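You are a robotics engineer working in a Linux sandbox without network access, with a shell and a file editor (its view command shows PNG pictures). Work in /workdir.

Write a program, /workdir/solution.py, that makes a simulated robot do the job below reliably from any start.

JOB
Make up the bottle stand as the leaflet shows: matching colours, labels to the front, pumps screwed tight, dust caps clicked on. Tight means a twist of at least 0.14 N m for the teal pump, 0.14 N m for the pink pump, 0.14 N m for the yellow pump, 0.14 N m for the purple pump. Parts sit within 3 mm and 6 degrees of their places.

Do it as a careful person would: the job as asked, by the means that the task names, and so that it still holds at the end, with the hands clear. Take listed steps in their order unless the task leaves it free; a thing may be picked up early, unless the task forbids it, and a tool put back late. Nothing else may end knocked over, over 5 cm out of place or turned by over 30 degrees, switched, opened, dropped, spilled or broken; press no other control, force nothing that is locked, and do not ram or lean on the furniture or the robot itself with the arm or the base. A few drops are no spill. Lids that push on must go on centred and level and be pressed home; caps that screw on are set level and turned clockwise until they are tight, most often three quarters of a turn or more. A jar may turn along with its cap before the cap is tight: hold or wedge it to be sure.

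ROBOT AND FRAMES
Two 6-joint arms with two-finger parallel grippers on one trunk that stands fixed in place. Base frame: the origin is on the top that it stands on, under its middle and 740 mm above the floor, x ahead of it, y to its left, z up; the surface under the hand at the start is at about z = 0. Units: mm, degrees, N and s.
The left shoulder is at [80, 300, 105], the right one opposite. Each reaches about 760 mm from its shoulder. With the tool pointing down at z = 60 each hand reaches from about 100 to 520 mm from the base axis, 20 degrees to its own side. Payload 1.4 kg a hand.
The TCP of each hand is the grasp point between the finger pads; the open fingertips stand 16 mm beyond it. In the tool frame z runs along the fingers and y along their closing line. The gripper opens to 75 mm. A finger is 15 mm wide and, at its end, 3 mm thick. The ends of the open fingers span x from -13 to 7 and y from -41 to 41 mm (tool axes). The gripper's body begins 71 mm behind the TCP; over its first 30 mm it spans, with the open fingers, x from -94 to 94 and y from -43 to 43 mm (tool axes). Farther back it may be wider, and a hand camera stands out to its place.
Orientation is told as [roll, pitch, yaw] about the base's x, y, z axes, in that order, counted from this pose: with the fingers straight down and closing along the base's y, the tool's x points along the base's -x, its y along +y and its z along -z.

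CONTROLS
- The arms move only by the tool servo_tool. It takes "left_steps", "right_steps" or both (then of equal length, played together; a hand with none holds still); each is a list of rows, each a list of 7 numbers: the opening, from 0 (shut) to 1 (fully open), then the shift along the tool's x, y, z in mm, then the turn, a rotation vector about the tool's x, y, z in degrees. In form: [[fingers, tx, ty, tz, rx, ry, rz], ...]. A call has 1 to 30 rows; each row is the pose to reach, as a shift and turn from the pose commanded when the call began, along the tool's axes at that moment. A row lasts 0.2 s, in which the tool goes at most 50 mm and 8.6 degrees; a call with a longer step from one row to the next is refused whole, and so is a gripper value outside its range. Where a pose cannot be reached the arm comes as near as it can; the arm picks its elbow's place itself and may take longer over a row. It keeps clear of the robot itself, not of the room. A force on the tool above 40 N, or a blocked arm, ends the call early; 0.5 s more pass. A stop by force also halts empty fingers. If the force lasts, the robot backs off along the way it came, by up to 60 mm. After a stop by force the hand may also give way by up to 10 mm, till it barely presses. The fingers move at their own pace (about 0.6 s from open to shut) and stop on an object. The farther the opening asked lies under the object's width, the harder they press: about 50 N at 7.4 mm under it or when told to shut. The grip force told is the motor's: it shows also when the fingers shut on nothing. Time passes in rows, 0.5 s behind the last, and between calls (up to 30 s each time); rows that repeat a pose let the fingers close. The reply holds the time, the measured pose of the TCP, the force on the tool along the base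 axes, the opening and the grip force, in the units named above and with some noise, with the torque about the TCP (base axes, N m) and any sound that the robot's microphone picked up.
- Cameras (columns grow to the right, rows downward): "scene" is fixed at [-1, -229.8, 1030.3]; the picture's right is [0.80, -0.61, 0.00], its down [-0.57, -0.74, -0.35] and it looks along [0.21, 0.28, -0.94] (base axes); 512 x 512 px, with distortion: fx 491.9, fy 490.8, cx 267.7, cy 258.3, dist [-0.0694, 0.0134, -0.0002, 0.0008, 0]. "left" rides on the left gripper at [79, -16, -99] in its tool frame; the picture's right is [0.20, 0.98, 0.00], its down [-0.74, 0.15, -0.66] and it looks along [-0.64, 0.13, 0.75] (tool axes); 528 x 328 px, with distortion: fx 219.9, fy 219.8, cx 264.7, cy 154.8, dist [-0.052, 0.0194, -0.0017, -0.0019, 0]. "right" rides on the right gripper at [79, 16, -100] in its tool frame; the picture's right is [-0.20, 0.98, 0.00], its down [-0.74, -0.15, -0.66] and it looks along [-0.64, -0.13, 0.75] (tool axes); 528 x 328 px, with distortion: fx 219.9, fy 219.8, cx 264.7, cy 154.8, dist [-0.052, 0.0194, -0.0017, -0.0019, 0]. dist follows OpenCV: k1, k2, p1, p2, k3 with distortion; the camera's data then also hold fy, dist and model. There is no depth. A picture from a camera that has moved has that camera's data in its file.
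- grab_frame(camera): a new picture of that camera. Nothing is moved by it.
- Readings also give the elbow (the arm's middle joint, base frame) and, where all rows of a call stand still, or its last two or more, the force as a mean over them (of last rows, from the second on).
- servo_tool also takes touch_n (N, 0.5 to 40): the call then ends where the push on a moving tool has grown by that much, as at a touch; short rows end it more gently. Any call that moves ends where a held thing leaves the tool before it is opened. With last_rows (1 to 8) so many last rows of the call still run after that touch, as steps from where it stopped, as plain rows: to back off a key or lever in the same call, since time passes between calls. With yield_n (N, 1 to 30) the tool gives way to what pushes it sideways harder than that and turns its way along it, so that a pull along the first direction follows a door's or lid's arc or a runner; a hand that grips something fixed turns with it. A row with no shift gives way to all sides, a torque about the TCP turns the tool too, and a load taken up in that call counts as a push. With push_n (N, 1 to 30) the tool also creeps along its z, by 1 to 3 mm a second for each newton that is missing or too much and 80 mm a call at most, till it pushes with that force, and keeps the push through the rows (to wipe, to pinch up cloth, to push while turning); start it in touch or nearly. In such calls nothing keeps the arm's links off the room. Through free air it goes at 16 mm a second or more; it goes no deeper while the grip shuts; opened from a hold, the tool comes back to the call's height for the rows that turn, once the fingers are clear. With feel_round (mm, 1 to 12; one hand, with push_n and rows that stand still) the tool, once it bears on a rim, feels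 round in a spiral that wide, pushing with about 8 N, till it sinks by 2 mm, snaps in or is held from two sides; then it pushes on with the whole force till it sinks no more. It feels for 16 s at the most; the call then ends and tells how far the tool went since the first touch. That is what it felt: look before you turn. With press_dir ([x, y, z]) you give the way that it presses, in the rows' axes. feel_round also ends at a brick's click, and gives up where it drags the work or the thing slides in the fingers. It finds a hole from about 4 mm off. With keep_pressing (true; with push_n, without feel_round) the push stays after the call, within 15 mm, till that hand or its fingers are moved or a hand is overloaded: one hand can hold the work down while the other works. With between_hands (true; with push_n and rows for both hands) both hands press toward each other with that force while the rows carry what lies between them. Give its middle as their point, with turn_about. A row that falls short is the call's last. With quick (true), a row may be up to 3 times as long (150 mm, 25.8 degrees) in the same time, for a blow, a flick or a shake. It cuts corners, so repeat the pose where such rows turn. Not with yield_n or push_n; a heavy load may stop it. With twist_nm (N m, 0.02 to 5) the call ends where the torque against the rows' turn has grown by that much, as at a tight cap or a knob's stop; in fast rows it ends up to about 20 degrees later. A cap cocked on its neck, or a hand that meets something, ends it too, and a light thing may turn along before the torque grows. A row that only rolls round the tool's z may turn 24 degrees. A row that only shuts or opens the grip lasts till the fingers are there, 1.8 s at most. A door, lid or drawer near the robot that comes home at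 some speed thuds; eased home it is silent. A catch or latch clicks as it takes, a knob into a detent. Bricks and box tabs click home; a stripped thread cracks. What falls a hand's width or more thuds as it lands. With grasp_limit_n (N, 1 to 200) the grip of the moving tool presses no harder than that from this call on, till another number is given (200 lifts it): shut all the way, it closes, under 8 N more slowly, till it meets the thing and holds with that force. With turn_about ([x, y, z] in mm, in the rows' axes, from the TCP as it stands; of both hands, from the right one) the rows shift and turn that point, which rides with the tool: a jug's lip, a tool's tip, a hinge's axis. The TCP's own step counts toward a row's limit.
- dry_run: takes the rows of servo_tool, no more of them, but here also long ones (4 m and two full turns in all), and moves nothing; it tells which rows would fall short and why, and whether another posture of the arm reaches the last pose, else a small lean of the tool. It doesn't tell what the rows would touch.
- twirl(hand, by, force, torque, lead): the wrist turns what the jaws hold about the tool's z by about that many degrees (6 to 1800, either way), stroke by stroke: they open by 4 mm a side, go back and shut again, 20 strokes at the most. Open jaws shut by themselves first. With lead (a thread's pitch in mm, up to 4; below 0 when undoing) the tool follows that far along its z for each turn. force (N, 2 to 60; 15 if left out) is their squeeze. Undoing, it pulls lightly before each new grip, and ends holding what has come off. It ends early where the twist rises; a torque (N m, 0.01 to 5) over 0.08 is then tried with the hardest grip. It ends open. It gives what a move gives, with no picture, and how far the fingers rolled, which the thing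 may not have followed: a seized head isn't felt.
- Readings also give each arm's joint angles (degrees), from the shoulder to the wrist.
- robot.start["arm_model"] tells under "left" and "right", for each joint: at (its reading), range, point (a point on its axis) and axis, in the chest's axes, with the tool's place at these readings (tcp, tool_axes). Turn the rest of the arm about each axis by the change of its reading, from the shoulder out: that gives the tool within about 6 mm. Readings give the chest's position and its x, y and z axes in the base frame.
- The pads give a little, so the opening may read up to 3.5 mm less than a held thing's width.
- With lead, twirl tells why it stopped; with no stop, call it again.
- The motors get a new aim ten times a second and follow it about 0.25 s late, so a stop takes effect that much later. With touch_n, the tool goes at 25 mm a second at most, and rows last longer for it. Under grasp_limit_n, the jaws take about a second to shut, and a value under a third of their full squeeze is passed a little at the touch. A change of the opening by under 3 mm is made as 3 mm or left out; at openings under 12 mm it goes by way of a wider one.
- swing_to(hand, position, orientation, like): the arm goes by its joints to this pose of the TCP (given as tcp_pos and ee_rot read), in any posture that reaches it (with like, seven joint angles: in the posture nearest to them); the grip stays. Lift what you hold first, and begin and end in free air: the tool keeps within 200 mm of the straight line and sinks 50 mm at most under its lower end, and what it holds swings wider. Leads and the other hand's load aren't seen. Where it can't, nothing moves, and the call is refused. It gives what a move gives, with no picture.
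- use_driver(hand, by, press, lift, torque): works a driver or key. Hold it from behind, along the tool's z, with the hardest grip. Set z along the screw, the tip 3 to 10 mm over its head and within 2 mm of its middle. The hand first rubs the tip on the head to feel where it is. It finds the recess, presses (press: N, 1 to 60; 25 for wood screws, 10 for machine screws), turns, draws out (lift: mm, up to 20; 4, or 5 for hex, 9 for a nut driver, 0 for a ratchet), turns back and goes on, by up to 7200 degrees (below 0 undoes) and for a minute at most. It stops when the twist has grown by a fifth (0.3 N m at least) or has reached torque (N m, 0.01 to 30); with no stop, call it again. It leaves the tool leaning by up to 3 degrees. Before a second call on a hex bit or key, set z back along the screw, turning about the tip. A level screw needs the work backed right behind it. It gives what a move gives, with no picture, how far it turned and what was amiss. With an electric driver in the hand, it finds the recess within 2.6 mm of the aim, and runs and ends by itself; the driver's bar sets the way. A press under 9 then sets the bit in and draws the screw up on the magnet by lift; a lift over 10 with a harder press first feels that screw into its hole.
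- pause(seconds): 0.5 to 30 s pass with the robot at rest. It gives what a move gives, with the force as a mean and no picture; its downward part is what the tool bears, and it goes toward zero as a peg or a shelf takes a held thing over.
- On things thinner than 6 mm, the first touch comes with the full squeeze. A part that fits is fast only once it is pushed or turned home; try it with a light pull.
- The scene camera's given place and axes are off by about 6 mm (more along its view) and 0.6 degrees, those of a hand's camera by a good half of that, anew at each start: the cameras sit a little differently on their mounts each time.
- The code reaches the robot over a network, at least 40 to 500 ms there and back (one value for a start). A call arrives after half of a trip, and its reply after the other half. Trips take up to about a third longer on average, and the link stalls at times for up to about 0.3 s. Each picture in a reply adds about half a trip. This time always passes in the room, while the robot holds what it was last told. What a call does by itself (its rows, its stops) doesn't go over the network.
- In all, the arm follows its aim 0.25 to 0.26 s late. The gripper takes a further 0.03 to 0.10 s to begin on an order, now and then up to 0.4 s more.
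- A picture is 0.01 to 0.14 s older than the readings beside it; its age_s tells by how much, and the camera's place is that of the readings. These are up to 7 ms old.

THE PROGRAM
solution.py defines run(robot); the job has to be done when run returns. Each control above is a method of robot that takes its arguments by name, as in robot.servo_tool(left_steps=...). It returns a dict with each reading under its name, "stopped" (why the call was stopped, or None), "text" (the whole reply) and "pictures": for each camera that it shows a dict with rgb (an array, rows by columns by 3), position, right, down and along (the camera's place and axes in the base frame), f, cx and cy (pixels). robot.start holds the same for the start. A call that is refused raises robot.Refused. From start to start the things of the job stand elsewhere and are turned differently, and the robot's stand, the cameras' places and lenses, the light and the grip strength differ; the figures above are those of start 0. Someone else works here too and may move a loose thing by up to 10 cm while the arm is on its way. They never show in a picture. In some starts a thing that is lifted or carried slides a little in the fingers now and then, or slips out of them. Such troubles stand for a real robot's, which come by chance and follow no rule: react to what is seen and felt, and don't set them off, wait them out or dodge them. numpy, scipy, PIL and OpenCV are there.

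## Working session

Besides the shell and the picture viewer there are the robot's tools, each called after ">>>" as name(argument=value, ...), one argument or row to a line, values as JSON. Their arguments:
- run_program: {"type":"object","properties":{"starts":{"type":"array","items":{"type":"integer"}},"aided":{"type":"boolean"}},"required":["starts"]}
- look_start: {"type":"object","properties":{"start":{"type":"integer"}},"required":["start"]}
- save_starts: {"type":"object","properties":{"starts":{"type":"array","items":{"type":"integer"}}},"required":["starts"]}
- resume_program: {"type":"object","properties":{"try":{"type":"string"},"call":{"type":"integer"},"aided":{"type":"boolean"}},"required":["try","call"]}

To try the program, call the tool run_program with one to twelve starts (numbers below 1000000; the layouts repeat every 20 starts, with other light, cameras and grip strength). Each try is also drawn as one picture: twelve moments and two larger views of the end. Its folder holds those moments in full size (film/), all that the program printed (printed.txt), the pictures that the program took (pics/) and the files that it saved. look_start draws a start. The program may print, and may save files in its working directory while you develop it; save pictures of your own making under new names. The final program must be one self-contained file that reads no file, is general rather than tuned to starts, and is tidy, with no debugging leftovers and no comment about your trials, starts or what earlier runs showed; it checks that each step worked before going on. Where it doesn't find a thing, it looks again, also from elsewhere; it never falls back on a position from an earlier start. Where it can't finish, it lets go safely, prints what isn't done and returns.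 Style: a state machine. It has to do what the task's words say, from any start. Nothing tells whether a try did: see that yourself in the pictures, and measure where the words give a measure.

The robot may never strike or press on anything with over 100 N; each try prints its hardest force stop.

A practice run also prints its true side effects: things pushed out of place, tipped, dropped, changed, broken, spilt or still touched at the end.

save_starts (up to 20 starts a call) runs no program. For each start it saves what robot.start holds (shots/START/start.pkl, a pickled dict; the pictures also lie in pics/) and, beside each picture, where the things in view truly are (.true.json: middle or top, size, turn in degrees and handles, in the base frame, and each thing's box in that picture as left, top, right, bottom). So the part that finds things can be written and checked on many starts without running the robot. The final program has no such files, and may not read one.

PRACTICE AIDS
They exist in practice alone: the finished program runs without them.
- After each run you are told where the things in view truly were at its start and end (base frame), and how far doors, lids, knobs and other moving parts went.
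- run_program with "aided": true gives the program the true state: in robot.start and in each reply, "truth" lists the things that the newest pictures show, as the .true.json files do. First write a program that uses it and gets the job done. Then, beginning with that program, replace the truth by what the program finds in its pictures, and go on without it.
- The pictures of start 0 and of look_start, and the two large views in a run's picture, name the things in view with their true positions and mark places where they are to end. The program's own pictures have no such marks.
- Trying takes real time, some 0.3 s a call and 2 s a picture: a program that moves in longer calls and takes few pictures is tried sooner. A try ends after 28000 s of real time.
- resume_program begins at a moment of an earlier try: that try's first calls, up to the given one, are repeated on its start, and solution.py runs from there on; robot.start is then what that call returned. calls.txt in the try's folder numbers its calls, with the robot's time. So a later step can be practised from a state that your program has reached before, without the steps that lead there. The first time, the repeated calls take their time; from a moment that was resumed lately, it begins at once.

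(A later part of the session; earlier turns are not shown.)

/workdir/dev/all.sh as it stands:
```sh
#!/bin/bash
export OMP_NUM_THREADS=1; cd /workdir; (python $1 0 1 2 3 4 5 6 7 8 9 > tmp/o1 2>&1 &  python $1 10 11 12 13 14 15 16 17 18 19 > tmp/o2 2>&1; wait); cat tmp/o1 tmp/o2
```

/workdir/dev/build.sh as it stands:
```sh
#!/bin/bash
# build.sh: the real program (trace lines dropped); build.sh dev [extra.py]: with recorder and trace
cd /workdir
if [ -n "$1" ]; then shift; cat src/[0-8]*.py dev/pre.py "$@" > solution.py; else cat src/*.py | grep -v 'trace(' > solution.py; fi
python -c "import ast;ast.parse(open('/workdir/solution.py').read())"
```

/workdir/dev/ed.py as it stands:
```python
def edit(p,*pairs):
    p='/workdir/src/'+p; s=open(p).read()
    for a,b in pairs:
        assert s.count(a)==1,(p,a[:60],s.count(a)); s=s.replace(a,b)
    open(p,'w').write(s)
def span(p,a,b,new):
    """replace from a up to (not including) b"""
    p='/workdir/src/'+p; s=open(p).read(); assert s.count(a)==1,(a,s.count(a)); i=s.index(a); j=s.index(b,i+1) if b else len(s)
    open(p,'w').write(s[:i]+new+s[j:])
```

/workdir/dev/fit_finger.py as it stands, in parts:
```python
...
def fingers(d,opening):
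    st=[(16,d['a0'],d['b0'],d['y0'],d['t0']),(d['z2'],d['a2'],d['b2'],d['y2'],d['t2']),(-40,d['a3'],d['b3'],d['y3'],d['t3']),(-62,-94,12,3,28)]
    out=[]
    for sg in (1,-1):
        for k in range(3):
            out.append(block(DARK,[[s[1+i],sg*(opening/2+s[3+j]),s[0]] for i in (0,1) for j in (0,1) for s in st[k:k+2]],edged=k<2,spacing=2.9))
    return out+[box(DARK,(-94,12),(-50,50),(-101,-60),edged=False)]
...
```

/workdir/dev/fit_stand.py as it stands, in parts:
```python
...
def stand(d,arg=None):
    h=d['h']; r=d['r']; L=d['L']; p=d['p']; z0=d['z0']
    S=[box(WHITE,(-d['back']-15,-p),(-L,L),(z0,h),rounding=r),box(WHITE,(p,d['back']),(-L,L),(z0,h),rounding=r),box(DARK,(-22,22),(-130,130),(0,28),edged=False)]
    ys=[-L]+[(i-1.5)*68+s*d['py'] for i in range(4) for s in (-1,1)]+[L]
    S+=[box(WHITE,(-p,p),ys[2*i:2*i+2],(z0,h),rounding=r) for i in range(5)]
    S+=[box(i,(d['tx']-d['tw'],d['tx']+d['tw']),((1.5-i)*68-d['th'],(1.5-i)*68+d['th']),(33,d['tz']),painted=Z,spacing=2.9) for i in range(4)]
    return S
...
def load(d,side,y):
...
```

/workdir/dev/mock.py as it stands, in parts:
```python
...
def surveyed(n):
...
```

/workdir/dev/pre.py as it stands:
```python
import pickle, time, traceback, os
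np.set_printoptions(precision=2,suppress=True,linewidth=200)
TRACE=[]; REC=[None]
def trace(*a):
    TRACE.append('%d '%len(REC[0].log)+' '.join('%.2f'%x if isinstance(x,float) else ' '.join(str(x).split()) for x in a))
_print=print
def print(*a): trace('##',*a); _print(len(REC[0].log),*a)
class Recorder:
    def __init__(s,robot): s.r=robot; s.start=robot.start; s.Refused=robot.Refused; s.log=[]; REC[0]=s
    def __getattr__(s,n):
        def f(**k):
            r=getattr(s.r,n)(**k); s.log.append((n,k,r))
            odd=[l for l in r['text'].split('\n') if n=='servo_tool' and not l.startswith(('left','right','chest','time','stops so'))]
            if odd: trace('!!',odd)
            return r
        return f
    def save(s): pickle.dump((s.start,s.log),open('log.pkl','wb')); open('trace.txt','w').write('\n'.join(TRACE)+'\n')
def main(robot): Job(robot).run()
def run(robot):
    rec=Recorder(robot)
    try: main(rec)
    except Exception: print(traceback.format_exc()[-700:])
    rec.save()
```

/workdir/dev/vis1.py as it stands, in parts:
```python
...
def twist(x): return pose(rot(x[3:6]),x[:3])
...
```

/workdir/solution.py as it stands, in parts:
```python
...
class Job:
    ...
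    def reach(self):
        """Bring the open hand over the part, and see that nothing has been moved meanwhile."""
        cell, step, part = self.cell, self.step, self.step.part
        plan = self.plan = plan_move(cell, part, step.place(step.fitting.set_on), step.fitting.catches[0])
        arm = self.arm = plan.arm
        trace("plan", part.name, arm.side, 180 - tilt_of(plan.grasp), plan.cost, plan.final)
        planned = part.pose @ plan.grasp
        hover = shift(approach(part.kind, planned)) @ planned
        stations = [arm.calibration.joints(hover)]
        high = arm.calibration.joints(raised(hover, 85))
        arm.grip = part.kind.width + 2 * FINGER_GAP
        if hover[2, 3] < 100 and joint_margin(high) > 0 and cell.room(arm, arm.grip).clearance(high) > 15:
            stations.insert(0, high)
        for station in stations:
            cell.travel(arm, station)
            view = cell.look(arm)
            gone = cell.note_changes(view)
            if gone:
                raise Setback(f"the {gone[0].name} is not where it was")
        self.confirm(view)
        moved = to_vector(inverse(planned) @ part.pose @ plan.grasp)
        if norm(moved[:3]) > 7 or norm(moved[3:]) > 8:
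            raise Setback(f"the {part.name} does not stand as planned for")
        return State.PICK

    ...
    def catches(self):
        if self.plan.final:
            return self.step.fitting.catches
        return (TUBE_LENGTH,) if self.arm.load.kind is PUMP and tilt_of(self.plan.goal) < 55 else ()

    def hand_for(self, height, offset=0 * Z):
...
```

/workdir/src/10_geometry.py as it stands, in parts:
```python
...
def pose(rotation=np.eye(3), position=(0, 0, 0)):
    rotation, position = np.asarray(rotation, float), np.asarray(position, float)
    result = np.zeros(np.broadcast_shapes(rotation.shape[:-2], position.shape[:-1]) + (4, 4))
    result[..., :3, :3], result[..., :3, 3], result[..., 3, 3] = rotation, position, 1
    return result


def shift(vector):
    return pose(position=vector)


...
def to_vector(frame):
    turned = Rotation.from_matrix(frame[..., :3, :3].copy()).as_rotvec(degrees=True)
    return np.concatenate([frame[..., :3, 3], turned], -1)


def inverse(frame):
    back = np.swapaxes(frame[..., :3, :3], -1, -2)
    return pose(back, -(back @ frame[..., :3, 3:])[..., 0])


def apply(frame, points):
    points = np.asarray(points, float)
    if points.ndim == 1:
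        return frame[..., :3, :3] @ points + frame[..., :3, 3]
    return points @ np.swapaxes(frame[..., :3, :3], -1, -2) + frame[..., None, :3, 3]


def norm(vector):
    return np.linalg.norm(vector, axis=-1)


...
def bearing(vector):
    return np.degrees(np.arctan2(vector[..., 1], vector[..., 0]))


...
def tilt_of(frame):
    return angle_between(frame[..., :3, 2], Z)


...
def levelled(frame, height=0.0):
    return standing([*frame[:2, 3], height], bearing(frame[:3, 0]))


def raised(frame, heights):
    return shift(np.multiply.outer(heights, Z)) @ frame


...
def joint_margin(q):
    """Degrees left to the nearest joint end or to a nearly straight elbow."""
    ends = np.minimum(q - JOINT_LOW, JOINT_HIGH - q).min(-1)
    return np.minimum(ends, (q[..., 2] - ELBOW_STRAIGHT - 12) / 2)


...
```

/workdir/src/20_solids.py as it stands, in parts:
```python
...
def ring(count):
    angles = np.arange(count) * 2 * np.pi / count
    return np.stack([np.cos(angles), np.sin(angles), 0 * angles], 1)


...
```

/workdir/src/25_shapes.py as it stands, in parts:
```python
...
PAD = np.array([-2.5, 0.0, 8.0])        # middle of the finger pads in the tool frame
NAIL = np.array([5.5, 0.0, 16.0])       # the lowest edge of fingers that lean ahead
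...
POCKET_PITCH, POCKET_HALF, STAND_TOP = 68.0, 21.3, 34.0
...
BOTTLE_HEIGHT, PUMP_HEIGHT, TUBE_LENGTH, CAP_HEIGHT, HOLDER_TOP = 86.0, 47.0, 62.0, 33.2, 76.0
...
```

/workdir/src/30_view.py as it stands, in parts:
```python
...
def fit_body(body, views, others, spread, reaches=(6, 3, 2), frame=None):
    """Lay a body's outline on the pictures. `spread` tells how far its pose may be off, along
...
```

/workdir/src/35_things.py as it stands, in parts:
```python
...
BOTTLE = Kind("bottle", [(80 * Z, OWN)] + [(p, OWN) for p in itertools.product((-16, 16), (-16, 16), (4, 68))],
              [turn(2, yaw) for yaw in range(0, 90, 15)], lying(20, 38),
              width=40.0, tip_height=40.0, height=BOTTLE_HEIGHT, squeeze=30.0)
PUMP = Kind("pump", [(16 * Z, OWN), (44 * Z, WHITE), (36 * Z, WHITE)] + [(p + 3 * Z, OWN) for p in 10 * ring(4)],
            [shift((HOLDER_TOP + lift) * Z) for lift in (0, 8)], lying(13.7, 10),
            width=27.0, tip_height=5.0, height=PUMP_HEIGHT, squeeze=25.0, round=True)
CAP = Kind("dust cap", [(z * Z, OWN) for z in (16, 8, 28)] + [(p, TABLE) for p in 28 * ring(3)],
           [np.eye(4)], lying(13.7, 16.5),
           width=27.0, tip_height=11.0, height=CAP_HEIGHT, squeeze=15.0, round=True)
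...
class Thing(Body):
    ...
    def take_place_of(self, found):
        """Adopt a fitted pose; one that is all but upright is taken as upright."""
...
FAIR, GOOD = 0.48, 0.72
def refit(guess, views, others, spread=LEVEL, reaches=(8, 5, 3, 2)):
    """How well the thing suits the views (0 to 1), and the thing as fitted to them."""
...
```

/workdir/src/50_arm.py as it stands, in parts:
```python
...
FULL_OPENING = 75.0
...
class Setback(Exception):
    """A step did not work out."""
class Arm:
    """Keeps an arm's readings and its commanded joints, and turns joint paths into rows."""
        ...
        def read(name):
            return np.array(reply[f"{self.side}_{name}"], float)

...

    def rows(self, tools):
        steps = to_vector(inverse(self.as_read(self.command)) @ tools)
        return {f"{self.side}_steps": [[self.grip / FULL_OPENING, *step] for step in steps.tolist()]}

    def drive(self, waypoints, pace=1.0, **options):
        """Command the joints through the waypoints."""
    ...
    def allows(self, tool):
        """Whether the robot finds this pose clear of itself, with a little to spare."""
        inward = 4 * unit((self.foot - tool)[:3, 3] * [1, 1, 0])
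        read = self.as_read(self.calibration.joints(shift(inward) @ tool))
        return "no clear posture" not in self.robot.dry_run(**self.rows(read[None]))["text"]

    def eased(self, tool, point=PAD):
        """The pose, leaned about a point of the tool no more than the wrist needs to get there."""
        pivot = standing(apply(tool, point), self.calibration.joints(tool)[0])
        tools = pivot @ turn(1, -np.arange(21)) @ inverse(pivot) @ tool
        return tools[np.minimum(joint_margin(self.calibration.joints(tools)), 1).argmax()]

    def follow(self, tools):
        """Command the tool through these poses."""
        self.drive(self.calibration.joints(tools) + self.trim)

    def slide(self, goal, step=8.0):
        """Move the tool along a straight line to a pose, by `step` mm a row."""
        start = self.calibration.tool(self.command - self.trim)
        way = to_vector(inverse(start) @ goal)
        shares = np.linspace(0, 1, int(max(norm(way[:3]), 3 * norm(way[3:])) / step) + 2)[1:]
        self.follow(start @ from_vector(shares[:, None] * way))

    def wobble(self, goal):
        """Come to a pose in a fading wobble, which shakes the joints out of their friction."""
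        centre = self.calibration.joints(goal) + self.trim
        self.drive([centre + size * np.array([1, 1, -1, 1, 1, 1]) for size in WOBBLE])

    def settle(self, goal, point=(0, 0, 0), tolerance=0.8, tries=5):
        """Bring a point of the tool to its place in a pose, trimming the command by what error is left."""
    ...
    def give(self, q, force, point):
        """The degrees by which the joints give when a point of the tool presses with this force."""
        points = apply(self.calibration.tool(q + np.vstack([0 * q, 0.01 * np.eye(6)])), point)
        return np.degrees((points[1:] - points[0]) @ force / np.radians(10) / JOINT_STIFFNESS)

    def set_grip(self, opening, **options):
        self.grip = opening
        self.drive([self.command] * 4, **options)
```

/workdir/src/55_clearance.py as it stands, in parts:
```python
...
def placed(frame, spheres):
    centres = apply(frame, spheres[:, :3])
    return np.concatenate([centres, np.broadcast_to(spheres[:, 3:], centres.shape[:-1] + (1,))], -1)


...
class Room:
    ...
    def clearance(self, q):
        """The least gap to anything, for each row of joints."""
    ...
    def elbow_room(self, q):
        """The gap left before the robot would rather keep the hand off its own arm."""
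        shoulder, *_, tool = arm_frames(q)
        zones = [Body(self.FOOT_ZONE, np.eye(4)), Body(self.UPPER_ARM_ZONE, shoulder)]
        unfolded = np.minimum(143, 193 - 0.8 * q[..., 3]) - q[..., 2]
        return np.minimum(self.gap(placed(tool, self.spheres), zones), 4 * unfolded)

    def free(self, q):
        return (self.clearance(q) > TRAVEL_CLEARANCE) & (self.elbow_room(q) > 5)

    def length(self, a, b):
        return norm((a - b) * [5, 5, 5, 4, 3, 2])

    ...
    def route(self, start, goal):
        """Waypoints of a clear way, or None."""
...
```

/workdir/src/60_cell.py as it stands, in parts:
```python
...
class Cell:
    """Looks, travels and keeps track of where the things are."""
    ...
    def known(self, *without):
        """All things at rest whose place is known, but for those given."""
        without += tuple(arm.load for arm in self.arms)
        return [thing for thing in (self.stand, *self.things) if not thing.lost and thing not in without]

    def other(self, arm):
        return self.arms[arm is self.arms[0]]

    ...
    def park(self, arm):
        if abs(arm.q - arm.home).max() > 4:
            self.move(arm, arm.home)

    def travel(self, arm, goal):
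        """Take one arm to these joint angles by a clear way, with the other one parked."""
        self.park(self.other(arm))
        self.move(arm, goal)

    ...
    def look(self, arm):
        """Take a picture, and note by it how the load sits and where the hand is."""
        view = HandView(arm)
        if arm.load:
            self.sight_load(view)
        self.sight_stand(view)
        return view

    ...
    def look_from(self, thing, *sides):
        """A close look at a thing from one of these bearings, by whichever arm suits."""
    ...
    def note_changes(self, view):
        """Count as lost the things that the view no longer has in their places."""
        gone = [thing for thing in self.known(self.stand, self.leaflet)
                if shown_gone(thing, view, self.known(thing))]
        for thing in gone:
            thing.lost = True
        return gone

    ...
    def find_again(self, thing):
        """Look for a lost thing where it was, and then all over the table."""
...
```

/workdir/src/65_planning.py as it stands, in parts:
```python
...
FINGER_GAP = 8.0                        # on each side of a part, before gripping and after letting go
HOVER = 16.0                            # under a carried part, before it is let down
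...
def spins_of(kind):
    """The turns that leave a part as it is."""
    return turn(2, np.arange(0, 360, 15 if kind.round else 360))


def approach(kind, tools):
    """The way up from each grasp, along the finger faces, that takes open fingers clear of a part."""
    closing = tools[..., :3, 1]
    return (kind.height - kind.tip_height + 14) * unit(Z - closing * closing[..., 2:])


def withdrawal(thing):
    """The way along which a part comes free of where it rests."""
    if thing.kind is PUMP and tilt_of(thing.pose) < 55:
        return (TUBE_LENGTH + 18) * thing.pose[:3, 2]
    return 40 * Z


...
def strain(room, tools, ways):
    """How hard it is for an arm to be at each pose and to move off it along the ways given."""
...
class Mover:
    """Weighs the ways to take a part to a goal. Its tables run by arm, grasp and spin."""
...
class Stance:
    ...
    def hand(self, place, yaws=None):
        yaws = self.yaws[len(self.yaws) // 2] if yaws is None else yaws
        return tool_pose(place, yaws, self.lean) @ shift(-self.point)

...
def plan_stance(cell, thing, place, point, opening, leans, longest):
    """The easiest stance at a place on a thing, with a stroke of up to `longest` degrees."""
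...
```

```bash
cd /workdir && cat > src/70_job.py <<'EOF'
# ---------------------------------------------------------------------------
# The job, as a state machine
# ---------------------------------------------------------------------------

class State(enum.Enum):
    """Each state is handled by the method of Job that its value names."""
    SURVEY = "survey"
    CHOOSE = "choose"
    LOCATE = "locate"
    REACH = "reach"
    PICK = "pick"
    CARRY = "carry"
    LOWER = "lower"
    RELEASE = "release"
    SCREW = "screw"
    PRESS = "press"
    CHECK = "check"
    REVIEW = "review"
    RECOVER = "recover"
    LET_GO = "let_go"
    FINISH = "finish"
    END = None


@dataclass
class Fitting:
    """Heights of a part over the origin of what bears it, those over its set-on height
    at which it may catch on the way down, and what follows once it is set on."""
    set_on: float
    home: float
    catches: tuple
    then: State

    @property
    def depth(self):
        return self.set_on - self.home


FITTINGS = {BOTTLE: Fitting(11.0, 11.0, (23,), State.CHECK),
            PUMP: Fitting(78.0, 70.5, (70, 8), State.SCREW),
            CAP: Fitting(20.3, 19.2, (27, 5), State.PRESS)}
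AIM_OFFSETS = np.vstack([0 * Z, 0 * Z, 1.6 * ring(4), 3.0 * ring(4)])
HEIGHT_TOLERANCE = 3.7
SCREW_SQUEEZE, SCREW_OPENING, SCREW_GRIP_HEIGHT = 30.0, 39.0, 21.5
THREAD_PITCH, MOST_TURNS, TIGHT_TWIST = 2.5, 5, 0.25
PRESS_OPENING, PRESS_FORCES = 12.0, (8, 14, 18, 22, 26, 30, 33)
MOST_RELAYS, SETBACKS_PER_STEP, SETBACKS_IN_ALL = 8, 8, 45


@dataclass(eq=False)
class Step:
    """One part that has to go on what bears it."""
    part: Thing
    bearer: Thing
    offset: float = 0.0         # along the bearer's y axis
    needs: "Step" = None
    turned: float = 0.0         # degrees by which the part has been screwed on
    fastened: bool = False      # the twist got firm, or the click was heard
    done: bool = False
    setbacks: int = 0
    relays: int = 0
    trouble: str = "what it goes on is not ready"

    @property
    def fitting(self):
        return FITTINGS[self.part.kind]

    @property
    def home(self):
        return self.bearer.pose @ shift([0, self.offset, self.fitting.home])

    @property
    def ready(self):
        return not self.done and self.setbacks < SETBACKS_PER_STEP and (self.needs is None or self.needs.done)

    def seats(self, part, highest):
        """Whether the part, as given, sits the right way round on its place, at most so high over home."""
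        off = to_vector(inverse(self.home) @ part.pose)
        return (norm(off[:2]) < 6 and -HEIGHT_TOLERANCE < off[2] < highest + HEIGHT_TOLERANCE
                and tilt_of(part.pose) < 12 and (part.kind.round or part.label_known and abs(off[5]) < 20))


class Job:
    def __init__(self, robot):
        self.robot, self.cell = robot, Cell(robot)
        self.steps = [Step(bottle, self.cell.stand, (1.5 - bottle.colour) * POCKET_PITCH)
                      for bottle in self.cell.bottles]
        for parts in (self.cell.pumps, self.cell.caps):
            self.steps += [Step(part, below.part, needs=below) for part, below in zip(parts, self.steps[-4:])]
        self.step = self.plan = self.origin = self.stance = self.spot = None
        self.arm = self.cell.arms[0]
        self.setbacks = self.reviews = 0

    def run(self):
        state = State.SURVEY
        while state is not State.END:
            try:
                state = getattr(self, state.value)()
            except (Setback, self.robot.Refused) as trouble:
                print(f"{state.value}: {trouble}")
                self.setbacks += 1
                if self.step:
                    self.step.setbacks, self.step.trouble = self.step.setbacks + 1, str(trouble)
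                state = State.RECOVER if self.setbacks < SETBACKS_IN_ALL + 5 else State.FINISH

    # Finding the work

    def survey(self):
        self.cell.survey()
        return State.CHOOSE

    def choose(self):
        """Bottles, then pumps, then caps; of these, the one that has given the least trouble."""
        if self.setbacks >= SETBACKS_IN_ALL:
            return State.FINISH
        ready = [step for step in self.steps if step.ready]
        self.step = min((step for step in ready if step.part.kind is ready[0].part.kind),
                        key=lambda step: step.setbacks // 2, default=None)
        return State.LOCATE if self.step else State.REVIEW

    def locate(self):
        """Find whatever is lost, and which way a bottle's label faces."""
        cell, step, part = self.cell, self.step, self.step.part
        for thing in cell.things:
            if thing.lost and (thing is part or not thing.searched_in_vain):
                cell.find_again(thing)
                thing.searched_in_vain = thing.lost
        if part.lost:
            raise Setback(f"the {part.name} is nowhere to be seen")
        for _ in range(3):
            if not part.label_known:
                likeliest = np.argsort(-part.clues)[:2]
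                self.confirm(cell.look_from(part, *(bearing(-part.pose[:3, 0]) + 90 * likeliest)))
        if step.seats(part, step.fitting.depth):
            return step.fitting.then
        if step.relays > MOST_RELAYS:
            raise Setback(f"the {part.name} gets no nearer to its place")
        step.turned, step.fastened = 0.0, False
        return State.REACH

    def confirm(self, view):
        """Place the part anew by one view, or count it as lost."""
        part = self.step.part
        score, found = refit(part, [view], self.cell.known(part))
        trace("confirm", part.name, score, to_vector(inverse(part.pose) @ found.pose), found.clues)
        if score < FAIR:
            part.lost = True
            raise Setback(f"the {part.name} is not where it was")
        part.take_place_of(found)

    # Moving a part

    def reach(self):
        """Bring the open hand over the part, and see that nothing has been moved meanwhile."""
        cell, part, fitting = self.cell, self.step.part, self.step.fitting
        plan = self.plan = Mover(cell, part).plan(raised(self.step.home, fitting.depth), fitting.catches[0])
        arm = self.arm = plan.arm
        planned = part.pose @ plan.grasp
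        hover = shift(approach(part.kind, planned)) @ planned
        stations = [arm.calibration.joints(hover)]
        high = arm.calibration.joints(raised(hover, 85))
        arm.grip = part.kind.width + 2 * FINGER_GAP
        if hover[2, 3] < 100 and joint_margin(high) > 0 and cell.room(arm, arm.grip).free(high):
            stations.insert(0, high)
        for station in stations:
            cell.travel(arm, station)
            view = cell.look(arm)
            gone = cell.note_changes(view)
            if gone:
                raise Setback(f"the {gone[0].name} is not where it was")
        self.confirm(view)
        moved = to_vector(inverse(planned) @ part.pose @ plan.grasp)
        if norm(moved[:3]) > 7 or norm(moved[3:]) > 8:
            raise Setback(f"the {part.name} does not stand as planned for")
        return State.PICK

    def pick(self):
        arm, part = self.arm, self.step.part
        tool = part.pose @ self.plan.grasp
        arm.slide(tool, 6)
        if arm.settle(tool, PAD, 1.2, 3) > 4:
            raise Setback(f"the fingers do not get round the {part.name}")
        arm.set_grip(0, grasp_limit_n=part.kind.squeeze)
        arm.load, arm.hold, self.origin = part, inverse(arm.tool) @ part.pose, part.pose
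        self.feel_load()
        arm.slide(arm.eased(shift(withdrawal(part)) @ tool))
        self.feel_load()
        self.cell.look(arm)
        return State.CARRY

    def feel_load(self):
        if not self.arm.holding:
            raise Setback(f"the {self.arm.load.name} is not between the fingers")

    def catches(self):
        if self.plan.final:
            return self.step.fitting.catches
        return (TUBE_LENGTH,) if self.arm.load.kind is PUMP and tilt_of(self.plan.goal) < 55 else ()

    def leading_point(self, height):
        """The point of the held part, in the tool frame, that has to find its way at this height."""
        return apply(self.arm.hold, -TUBE_LENGTH * Z * (height > TUBE_LENGTH - 15))

    def hand_for(self, height, offset=0 * Z):
        """The tool pose that puts the held part so high over its goal."""
        tool = shift(offset) @ raised(self.plan.goal, height) @ inverse(self.arm.hold)
        return self.arm.eased(tool, self.leading_point(height))

    def height(self):
        return (self.arm.tool @ self.arm.hold)[2, 3] - self.plan.goal[2, 3]

    def carry(self):
        """Take the part over its goal, turned to suit the way in which it sits in the fingers."""
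        arm, kind = self.arm, self.arm.load.kind
        hover = max(self.catches(), default=0) + HOVER
        goals = self.plan.goal @ spins_of(kind)
        tools = goals @ inverse(arm.hold)
        costs = strain(self.cell.room(arm, kind.width + 2 * FINGER_GAP), tools,
                       [approach(kind, tools) / 2, hover * Z / 2])
        trace("carry", costs[0], costs.min())
        if costs[0] > costs.min() + 3:
            self.plan.goal = goals[costs.argmin()]
        if self.plan.final and not np.isfinite(costs.min()):
            raise Setback(f"the {arm.load.name} sits too far askew in the fingers")
        self.cell.travel(arm, arm.calibration.joints(self.hand_for(hover)))
        self.feel_load()
        return State.LOWER

    def aim(self):
        """See the held part and what it goes on in one picture, and shift the goal to suit."""
        self.feel_load()
        view, step, bearer = self.cell.look(self.arm), self.step, self.step.bearer
        if self.plan.final and bearer is not self.cell.stand:
            fit = fit_body(bearer, [view], self.cell.known(bearer), (0.5, 0.5, 0.3, 0, 0, 0.5), (5, 3, 2))
            trace("aim", to_vector(inverse(bearer.pose) @ fit.pose), fit.matched, fit.expected)
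            if fit.support > 0.4:
                moved = fit.pose[:3, 3] - bearer.pose[:3, 3]
                self.plan.goal[:3, 3] = apply(step.home, step.fitting.depth * Z) + moved

    def lower(self):
        """Let the part down, past each height at which it may catch, till it is borne."""
        arm, arm.sounds = self.arm, ""
        self.aim()
        for catch in self.catches():
            arm.slide(self.hand_for(catch + 8), 6)
            self.pass_catch(catch)
        arm.slide(self.hand_for(-4), 4)
        trace("down", self.height(), arm.force)
        if self.height() > 5:
            raise Setback(f"the {arm.load.name} does not go all the way down")
        return State.RELEASE

    def pass_catch(self, catch):
        arm, below, passed = self.arm, max(catch - 10, -4), max(catch - 4, 3)
        for offset in AIM_OFFSETS:
            self.aim()
            error = arm.settle(self.hand_for(catch + 4, offset), self.leading_point(catch), 0.6)
            arm.slide(self.hand_for(below, offset), 3)
            trace("catch", catch, error, self.height(), arm.force)
            if self.height() > passed:
                arm.wobble(self.hand_for(below, offset))
                trace("wobbled", self.height(), arm.force)
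            if self.height() <= passed:
                return
            arm.slide(self.hand_for(catch + 6, offset), 4)
        raise Setback(f"the {arm.load.name} catches on the {self.step.bearer.name}")

    def release(self):
        arm, part = self.arm, self.arm.load
        self.feel_load()
        tool = self.hand_for(0)
        arm.slide(tool)
        arm.set_grip(part.kind.width + 2 * FINGER_GAP)
        part.pose, arm.load = self.plan.goal, None
        arm.slide(arm.eased(shift(approach(part.kind, tool)) @ tool))
        if self.plan.final:
            return self.step.fitting.then
        self.step.relays += 1
        return State.CHOOSE

    # Fastening

    def take_stance(self, height, point, opening, leans, longest):
        """Bring a hand over the part that was set on; tells how high over home the part sits."""
        cell, step = self.cell, self.step
        self.stance = plan_stance(cell, step.part, apply(step.home, height * Z), point, opening, leans, longest)
        arm = self.arm = self.stance.arm
        joints, arm.grip = arm.calibration.joints(self.stand_off()), FULL_OPENING
        cell.travel(arm, joints)
        seat = self.inspect(step.fitting.depth)
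        self.spot, arm.grip = apply(step.home, [*seat[:2], height]), opening
        cell.travel(arm, joints)
        arm.set_grip(opening, grasp_limit_n=200)
        trace("stance", arm.side, self.stance.lean, len(self.stance.yaws))
        return seat[2]

    def stand_off(self):
        step = self.step
        return self.stance.hover(apply(step.home, (step.fitting.depth + step.part.kind.height + 22) * Z))

    def screw(self):
        """Turn the pump clockwise, stroke by stroke, till two strokes running meet a firm twist."""
        step = self.step
        proud = self.take_stance(SCREW_GRIP_HEIGHT - step.fitting.depth, PAD, SCREW_OPENING, (0, 8, 15, 22), 196)
        arm, yaws = self.arm, self.stance.yaws
        to_start = yaws[len(yaws) // 2::-1]
        arm.slide(self.screwing_hand(to_start[0]), 6)
        arm.settle(self.screwing_hand(to_start[0]), PAD, 1.0, 3)
        if step.fastened and proud > HEIGHT_TOLERANCE:
            self.unscrew(to_start)
        arm.follow(self.screwing_hand(to_start))
        firm_strokes = 0
        while firm_strokes < 2:
            if step.turned > 360 * MOST_TURNS:
                step.turned -= 360
                raise Setback(f"the {step.part.name} turns without getting tight")
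            firm_strokes = firm_strokes + 1 if self.stroke(yaws) else 0
        trace("turned", step.turned, arm.trim)
        step.fastened, step.part.pose = True, step.home
        arm.follow(self.screwing_hand(to_start[::-1]))
        arm.slide(self.stand_off())
        return State.CHECK

    def unscrew(self, yaws):
        """Turn back a pump that got firm before it was home, so that its thread can start anew."""
        while self.step.turned > -90:
            self.stroke(yaws)
        self.step.turned, self.step.fastened = 0.0, False

    def thread_left(self):
        depth = self.step.fitting.depth
        return np.clip(depth - self.step.turned * THREAD_PITCH / 360, 0, depth)

    def screwing_hand(self, yaws, push=0.0):
        return self.stance.hand(self.spot + (self.thread_left() - push) * Z, yaws)

    def stroke(self, yaws):
        """Grip, turn through the headings, let go and turn back; tells whether the twist got firm."""
        arm, rows, firm = self.arm, 0, False
        arm.set_grip(0, grasp_limit_n=SCREW_SQUEEZE)
        if abs(arm.opening - PUMP.width) > 4.5:
            raise Setback(f"the fingers miss the collar of the {self.step.part.name}")
        trace("stroke", self.step.turned, arm.opening, arm.torque[2], arm.force)
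        while rows < len(yaws) - 1 and not firm:
            headings = yaws[rows + 1:rows + (10 if rows and self.thread_left() > 0.5 else 4)]
            self.step.turned += yaws[rows] - headings[-1]
            arm.follow(self.screwing_hand(headings, 2.5 * (yaws[1] < yaws[0])))
            rows, firm = rows + len(headings), arm.torque[2] >= TIGHT_TWIST
            trace("twist", arm.torque[2], arm.opening, arm.force)
        arm.set_grip(SCREW_OPENING)
        arm.follow(self.screwing_hand(yaws[rows::-1]))
        return firm

    def press(self):
        """Press the cap with the fingertips, harder and harder, till it is heard to click."""
        step = self.step
        step.fastened |= self.arm.heard_click()
        self.take_stance(CAP_HEIGHT + step.fitting.depth, NAIL, PRESS_OPENING, (10, 16, 22, 28), 0)
        arm, touch = self.arm, self.stance.hand(self.spot)
        arm.slide(raised(touch, 6))
        arm.settle(raised(touch, 6), NAIL)
        joints, arm.sounds = arm.calibration.joints(touch) + arm.trim, ""
        for force in PRESS_FORCES:
            if not step.fastened:
                arm.drive(np.linspace(arm.command, joints + arm.give(joints, -force * Z, NAIL), 4)[1:])
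                trace("press", force, arm.force, apply(arm.tool, NAIL) - self.spot, arm.sounds)
                step.fastened = arm.heard_click()
        arm.drive(np.linspace(arm.command, joints, 4)[1:])
        arm.slide(self.stand_off())
        arm.set_grip(FULL_OPENING)
        if not step.fastened:
            raise Setback(f"the cap does not click onto the {step.bearer.name}")
        return State.CHECK

    # Checking

    def seat_of(self, step, views, highest):
        """The part's shift from home, if the views show it to sit at most so high over it."""
        part = step.part
        guess = Thing(part.solids, levelled(step.home, part.pose[2, 3]), part.kind, part.colour)
        score, found = refit(guess, views, self.cell.known(part), (0.5, 0.5, 6, 0.3, 0.3, 1))
        trace("seat", part.name, score, to_vector(inverse(step.home) @ found.pose), found.clues)
        if score > FAIR and step.seats(found, highest):
            return apply(inverse(step.home), found.pose[:3, 3])
        return None

    def inspect(self, highest):
        """See how the part sits; a doubt is settled by more looks from the front."""
        part = self.step.part
        for side in (None, 165, 205):
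            view = self.cell.look_from(part, side) if side else self.cell.look(self.arm)
            seat = self.seat_of(self.step, [view], highest)
            if seat is not None:
                return seat
        part.lost = True
        raise Setback(f"the {part.name} does not sit as it should")

    def check(self):
        self.inspect(0.0)
        self.step.part.pose, self.step.done = self.step.home, True
        return State.CHOOSE

    def review(self):
        """Look the whole stand over, and take up again any step that no longer holds."""
        self.reviews += 1
        if self.reviews > 2:
            return State.FINISH
        done = [step for step in self.steps if step.done]
        views = [self.cell.look_from(step.part, 180) for step in done if step.needs is None]
        for step in done:
            if self.seat_of(step, views, 0.0) is None:
                step.done, step.trouble = False, "it does not sit as it did"
        return State.FINISH if all(step.done for step in done) else State.CHOOSE

    # Setbacks and the end

    def recover(self):
        """Get the hand clear; a part that it still holds is tried again, or else put back."""
        arm, step = self.arm, self.step
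        if not self.cell.surveyed:
            return State.SURVEY if self.setbacks < 3 else State.FINISH
        if arm.load:
            arm.set_grip(0)
            if not arm.holding:
                arm.lose_load()
        if not arm.load:
            arm.set_grip(min(max(arm.opening + 12, arm.grip), FULL_OPENING))
        self.rise(arm)
        if not arm.load:
            return State.CHOOSE
        if step.setbacks > SETBACKS_PER_STEP or self.setbacks >= SETBACKS_IN_ALL:
            return State.LET_GO
        if step.setbacks % 2 == 0:
            self.plan.goal, self.plan.final = self.origin, False
        self.cell.look(arm)
        return State.CARRY

    def rise(self, arm):
        """Lift the hand straight up till it is clear, as far as the arm allows."""
        tools = np.array([arm.eased(tool) for tool in raised(arm.tool, np.arange(0, 101, 10))])
        joints = arm.calibration.joints(tools)
        gaps = self.cell.room(arm, arm.opening, load=arm.load, hold=arm.hold).clearance(joints)
        merit = np.minimum(gaps, 12) + np.minimum(tools[:, 2, 3], 150) / 100 - 100 * (joint_margin(joints) < 0)
        arm.slide(tools[merit.argmax()])

    def let_go(self):
        """Lay a part that will go neither on nor back on the nearest free patch of the table."""
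        arm = self.arm
        room = self.cell.room(arm, FULL_OPENING, load=arm.load, hold=arm.hold)
        spheres = placed(arm.tool, room.spheres)
        ways = np.mgrid[-160:161:40, -200:201:40, 0:1].reshape(3, -1).T
        joints = arm.calibration.joints(shift(ways + (3 - (spheres[:, 2] - spheres[:, 3]).min()) * Z) @ arm.tool)
        joints = joints[(joint_margin(joints) > 0) & (room.clearance(joints) > 2) & (room.elbow_room(joints) > 0)]
        if len(joints) and self.step.setbacks <= SETBACKS_PER_STEP + 2 and self.setbacks <= SETBACKS_IN_ALL + 2:
            self.cell.travel(arm, joints[room.length(joints, arm.q).argmin()])
        arm.set_grip(FULL_OPENING)
        arm.lose_load()
        self.rise(arm)
        return State.CHOOSE

    def finish(self):
        for arm in (self.arm, self.cell.other(self.arm)):
            try:
                self.cell.park(arm)
            except (Setback, self.robot.Refused) as trouble:
                print(f"finish: {trouble}")
        for step in self.steps:
            if not step.done:
                print(f"Not done: {step.part.name} on the {step.bearer.name} ({step.trouble}).")
        if all(step.done for step in self.steps):
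            print("The bottle stand is made up.")
        return State.END


EOF
cd dev && python - <<'EOF'
from ed import *
edit('50_arm.py',('''    def rows(self, tools):''','''    def lose_load(self):
        """Count the load as lost somewhere under the hand."""
        self.load.pose, self.load.lost = levelled(self.tool @ self.hold), True
        self.load = None

    def heard_click(self):
        return "snap" in self.sounds or "click" in self.sounds

    def rows(self, tools):'''))
edit('70_job.py',('''        arm, arm.sounds = self.arm, ""
        self.aim()''','''        arm = self.arm
        arm.sounds = ""
        self.aim()'''),
('''        step.fastened |= self.arm.heard_click()
''',''),
('''        if self.plan.final:
            return self.step.fitting.then
''','''        if self.plan.final:
            self.step.fastened = part.kind is CAP and arm.heard_click()
            return self.step.fitting.then
'''),
('SCREW_GRIP_HEIGHT = 30.0, 39.0, 21.5','SCREW_GRIP_HEIGHT = 30.0, 39.0, 14.0'),
('SCREW_GRIP_HEIGHT - step.fitting.depth','SCREW_GRIP_HEIGHT'))
EOF
cat > t15.py <<'EOF'
from mock import *
import os
Arm.allows=lambda s,t:True; Cell.park=lambda s,a:None
for n in map(int,sys.argv[1:]):
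    c,views,true=surveyed(n); f=f'/workdir/tmp/found{n}.pkl'
    for t,p in zip(c.things,pickle.load(open(f,'rb'))): t.pose=p; t.lost=False
    out=[]; t0=time.time()
    for things,z,z1,drop in ((c.bottles,11,11,23),(c.pumps,89,81.5,70),(c.caps,101.8,100.7,27)):
        for k,t in enumerate(things):
            G=c.stand.pose@shift([0,(1.5-k)*68,0]); s=''
            for _ in range(4):
                try: p=Mover(c,t).plan(raised(G,z),drop)
                except Setback: s+='NONE'; break
                a=p.arm; T=t.pose@p.grasp; q=a.calibration.joints(shift(approach(t.kind,T))@T)
                if c.room(a,t.kind.width+16).route(a.home,q) is None: s+='NOWAY'
                a.load=t; hold=inverse(p.grasp)
                if c.room(a,t.kind.width,load=t,hold=hold).route(a.calibration.joints(shift(withdrawal(t))@T),a.calibration.joints(raised(p.goal@p.grasp,drop*p.final+16))) is None: s+='NOCARRY'
                a.load=None
                s+='%s%.0f'%(p.arm.side[0],180-tilt_of(p.grasp)); t.pose=p.goal
                if p.final: break
                s+='>'
            t.pose=raised(G,z1)
            if t.kind is PUMP: st=plan_stance(c,t,apply(t.pose,14*Z),PAD,39,(0,8,15,22),196)
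            if t.kind is CAP: st=plan_stance(c,t,apply(t.pose,34*Z),NAIL,12,(10,16,22,28),0)
            if t.kind.round:
                s+='/%s%d,%d'%(st.arm.side[0],st.lean,len(st.yaws)); a=st.arm
                q=a.calibration.joints(st.hover(apply(t.pose,(z-z1+t.kind.height+22)*Z)))
                if joint_margin(q)<0 or c.room(a,75).route(a.home,q) is None: s+='NOHOVER'
            out.append(s)
        out.append('|')
    print(n,*out,round(time.time()-t0),flush=True)
EOF
time ./all.sh dev/t15.py
```

```text
0 l8 l8 l8 l15 | r34/l0,29 r22/l0,29 r15/r8,29 r15/r0,29 | r34/l16,1 r22/l16,1 r20/l16,1 r8/r10,1 | 10
1 l8 l0 l8 l8 | l34/l0,29 l28/l0,29 r22/l0,29 r22/r8,29 | r40/l10,1 r28/l10,1 r22/l10,1 r20/r16,1 | 10
2 l8 l8 l0 l0 | l22/l0,29 l15/l0,29 l28/l0,29 l15/l0,29 | l8/l10,1 l22/l10,1 l22/l10,1 r22/l10,1 | 11
3 l8 l8 r22 l40 | r22/l0,29 r15/r0,29 r15/r0,29 r15/r0,29 | r15/l10,1 r15/r16,1 r8/r10,1 r20/r10,1 | 11
4 l8 l15 r8 r22 | r22/l0,29 r15/r0,29 r15/r0,29 r15/r0,29 | r15/l16,1 r15/r16,1 r8/r10,1 r8/r10,1 | 11
5 l8 l0 l8 l22 | r28/l0,29 r22/l0,29 r15/r0,29 r15/r0,29 | r22/l10,1 r15/l10,1 r8/r10,1 r8/r10,1 | 11
6 l0 l0 l8 l15 | r28/l0,29 r22/l0,29 r15/r0,29 r34/r0,29 | r28/l10,1 r15/l10,1 r20/r16,1 r20/r10,1 | 11
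7 l8 l10 l0 l0 | l22/l0,29 l15/l0,29 l28/l0,29 l15/l0,29 | l34/l10,1 l28/l10,1 l22/l10,1 r22/l10,1 | 11
8 l8 l15 l22 l0>r0 | r15/l0,29 r15/r0,29 r15/r0,29 r15/r0,29 | r15/r16,1 r8/r10,1 r8/r10,1 r8/r10,1 | 13
9 l15 l0 l0 l0 | l15/l0,29 l15/l0,29 l15/l0,29 l15/l0,29 | l8/l10,1 l8/l10,1 l8/l10,1 l22/l10,1 | 12
10 l0 l0 l0 l8 | l34/l0,29 l22/l0,29 r22/l0,29 r15/r0,29 | r40/l10,1 r28/l10,1 r22/l10,1 r20/r16,1 | 11
11 l0>l8 r8 r28 r28 | r15/r0,29 r15/r0,29 r15/r0,29 r15/r0,29 | r15/r16,1 r8/r10,1 r8/r10,1 r8/r10,1 | 12
12 l8 l0 l8 l15 | r28/l0,29 r22/l0,29 r15/r0,29 r15/r0,29 | r20/l10,1 r15/l10,1 r15/r10,1 r30/r10,1 | 11
13 r15 r8 r0 r8 | r15/r0,29 r15/r0,29 r15/r0,29 r15/r0,29 | r28/r10,1 r8/r10,1 r8/r10,1 r15/r10,1 | 9
14 l0 l0 l0 l8 | l34/l0,29 l28/l0,29 r22/l0,29 r15/r0,29 | r40/l10,1 r28/l10,1 r30/l10,1 r15/r16,1 | 11
15 l8 l8 l8 l22 | r28/l0,29 r22/l0,29 r22/r0,29 r15/r0,29 | r28/l10,1 r22/l16,1 r15/r16,1 r20/r10,1 | 10
16 l8 r8 r22 r28 | r15/r0,29 r15/r0,29 r15/r0,29 r15/r0,29 | r15/r16,1 r8/r10,1 r8/r10,1 r10/r10,1 | 11
17 l8 r8 r28 r15 | r15/l0,29 r15/r0,29 r15/r0,29 r15/r0,29 | r15/l16,1 r8/r10,1 r8/r10,1 r8/r10,1 | 11
18 l22 r8 r8 r8 | r15/r0,29 r15/r0,29 r15/r0,29 r15/r0,29 | r8/r10,1 r8/r10,1 r8/r10,1 r8/r10,1 | 11
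19 l0 l0 l8 l15 | r34/l0,29 r22/l0,29 r15/l0,29 r15/r0,29 | r34/l10,1 r20/l10,1 r8/l16,1 r10/r10,1 | 12
real	2m9.036s
user	4m10.707s
sys	0m2.305s
```

```bash
cd /workdir && sed -i "s/odd=\[l for l in r\['text'\].split('\\\\n') if n=='servo_tool' and not l.startswith(('left','right','chest','time','stops so'))\]/odd=[l for l in r['text'].split('\\\\n') if n=='servo_tool' and not l.startswith(('left','right','chest','time','stops so'))]/" dev/pre.py && python - <<'EOF'
p='/workdir/dev/pre.py'; s=open(p).read()
s=s.replace("def print(*a): trace('##',*a); _print(len(REC[0].log),*a)","SAID=[]\ndef print(*a):\n    trace('##',*a); SAID.append(1)\n    if len(SAID)<5 or 'made up' in a[0] or 'Error' in a[0]: _print(len(REC[0].log),a[0][-700:] if 'Error' in a[0] else a[0][:130])")
open(p,'w').write(s)
EOF
dev/build.sh dev
```

```text
(no output)
```

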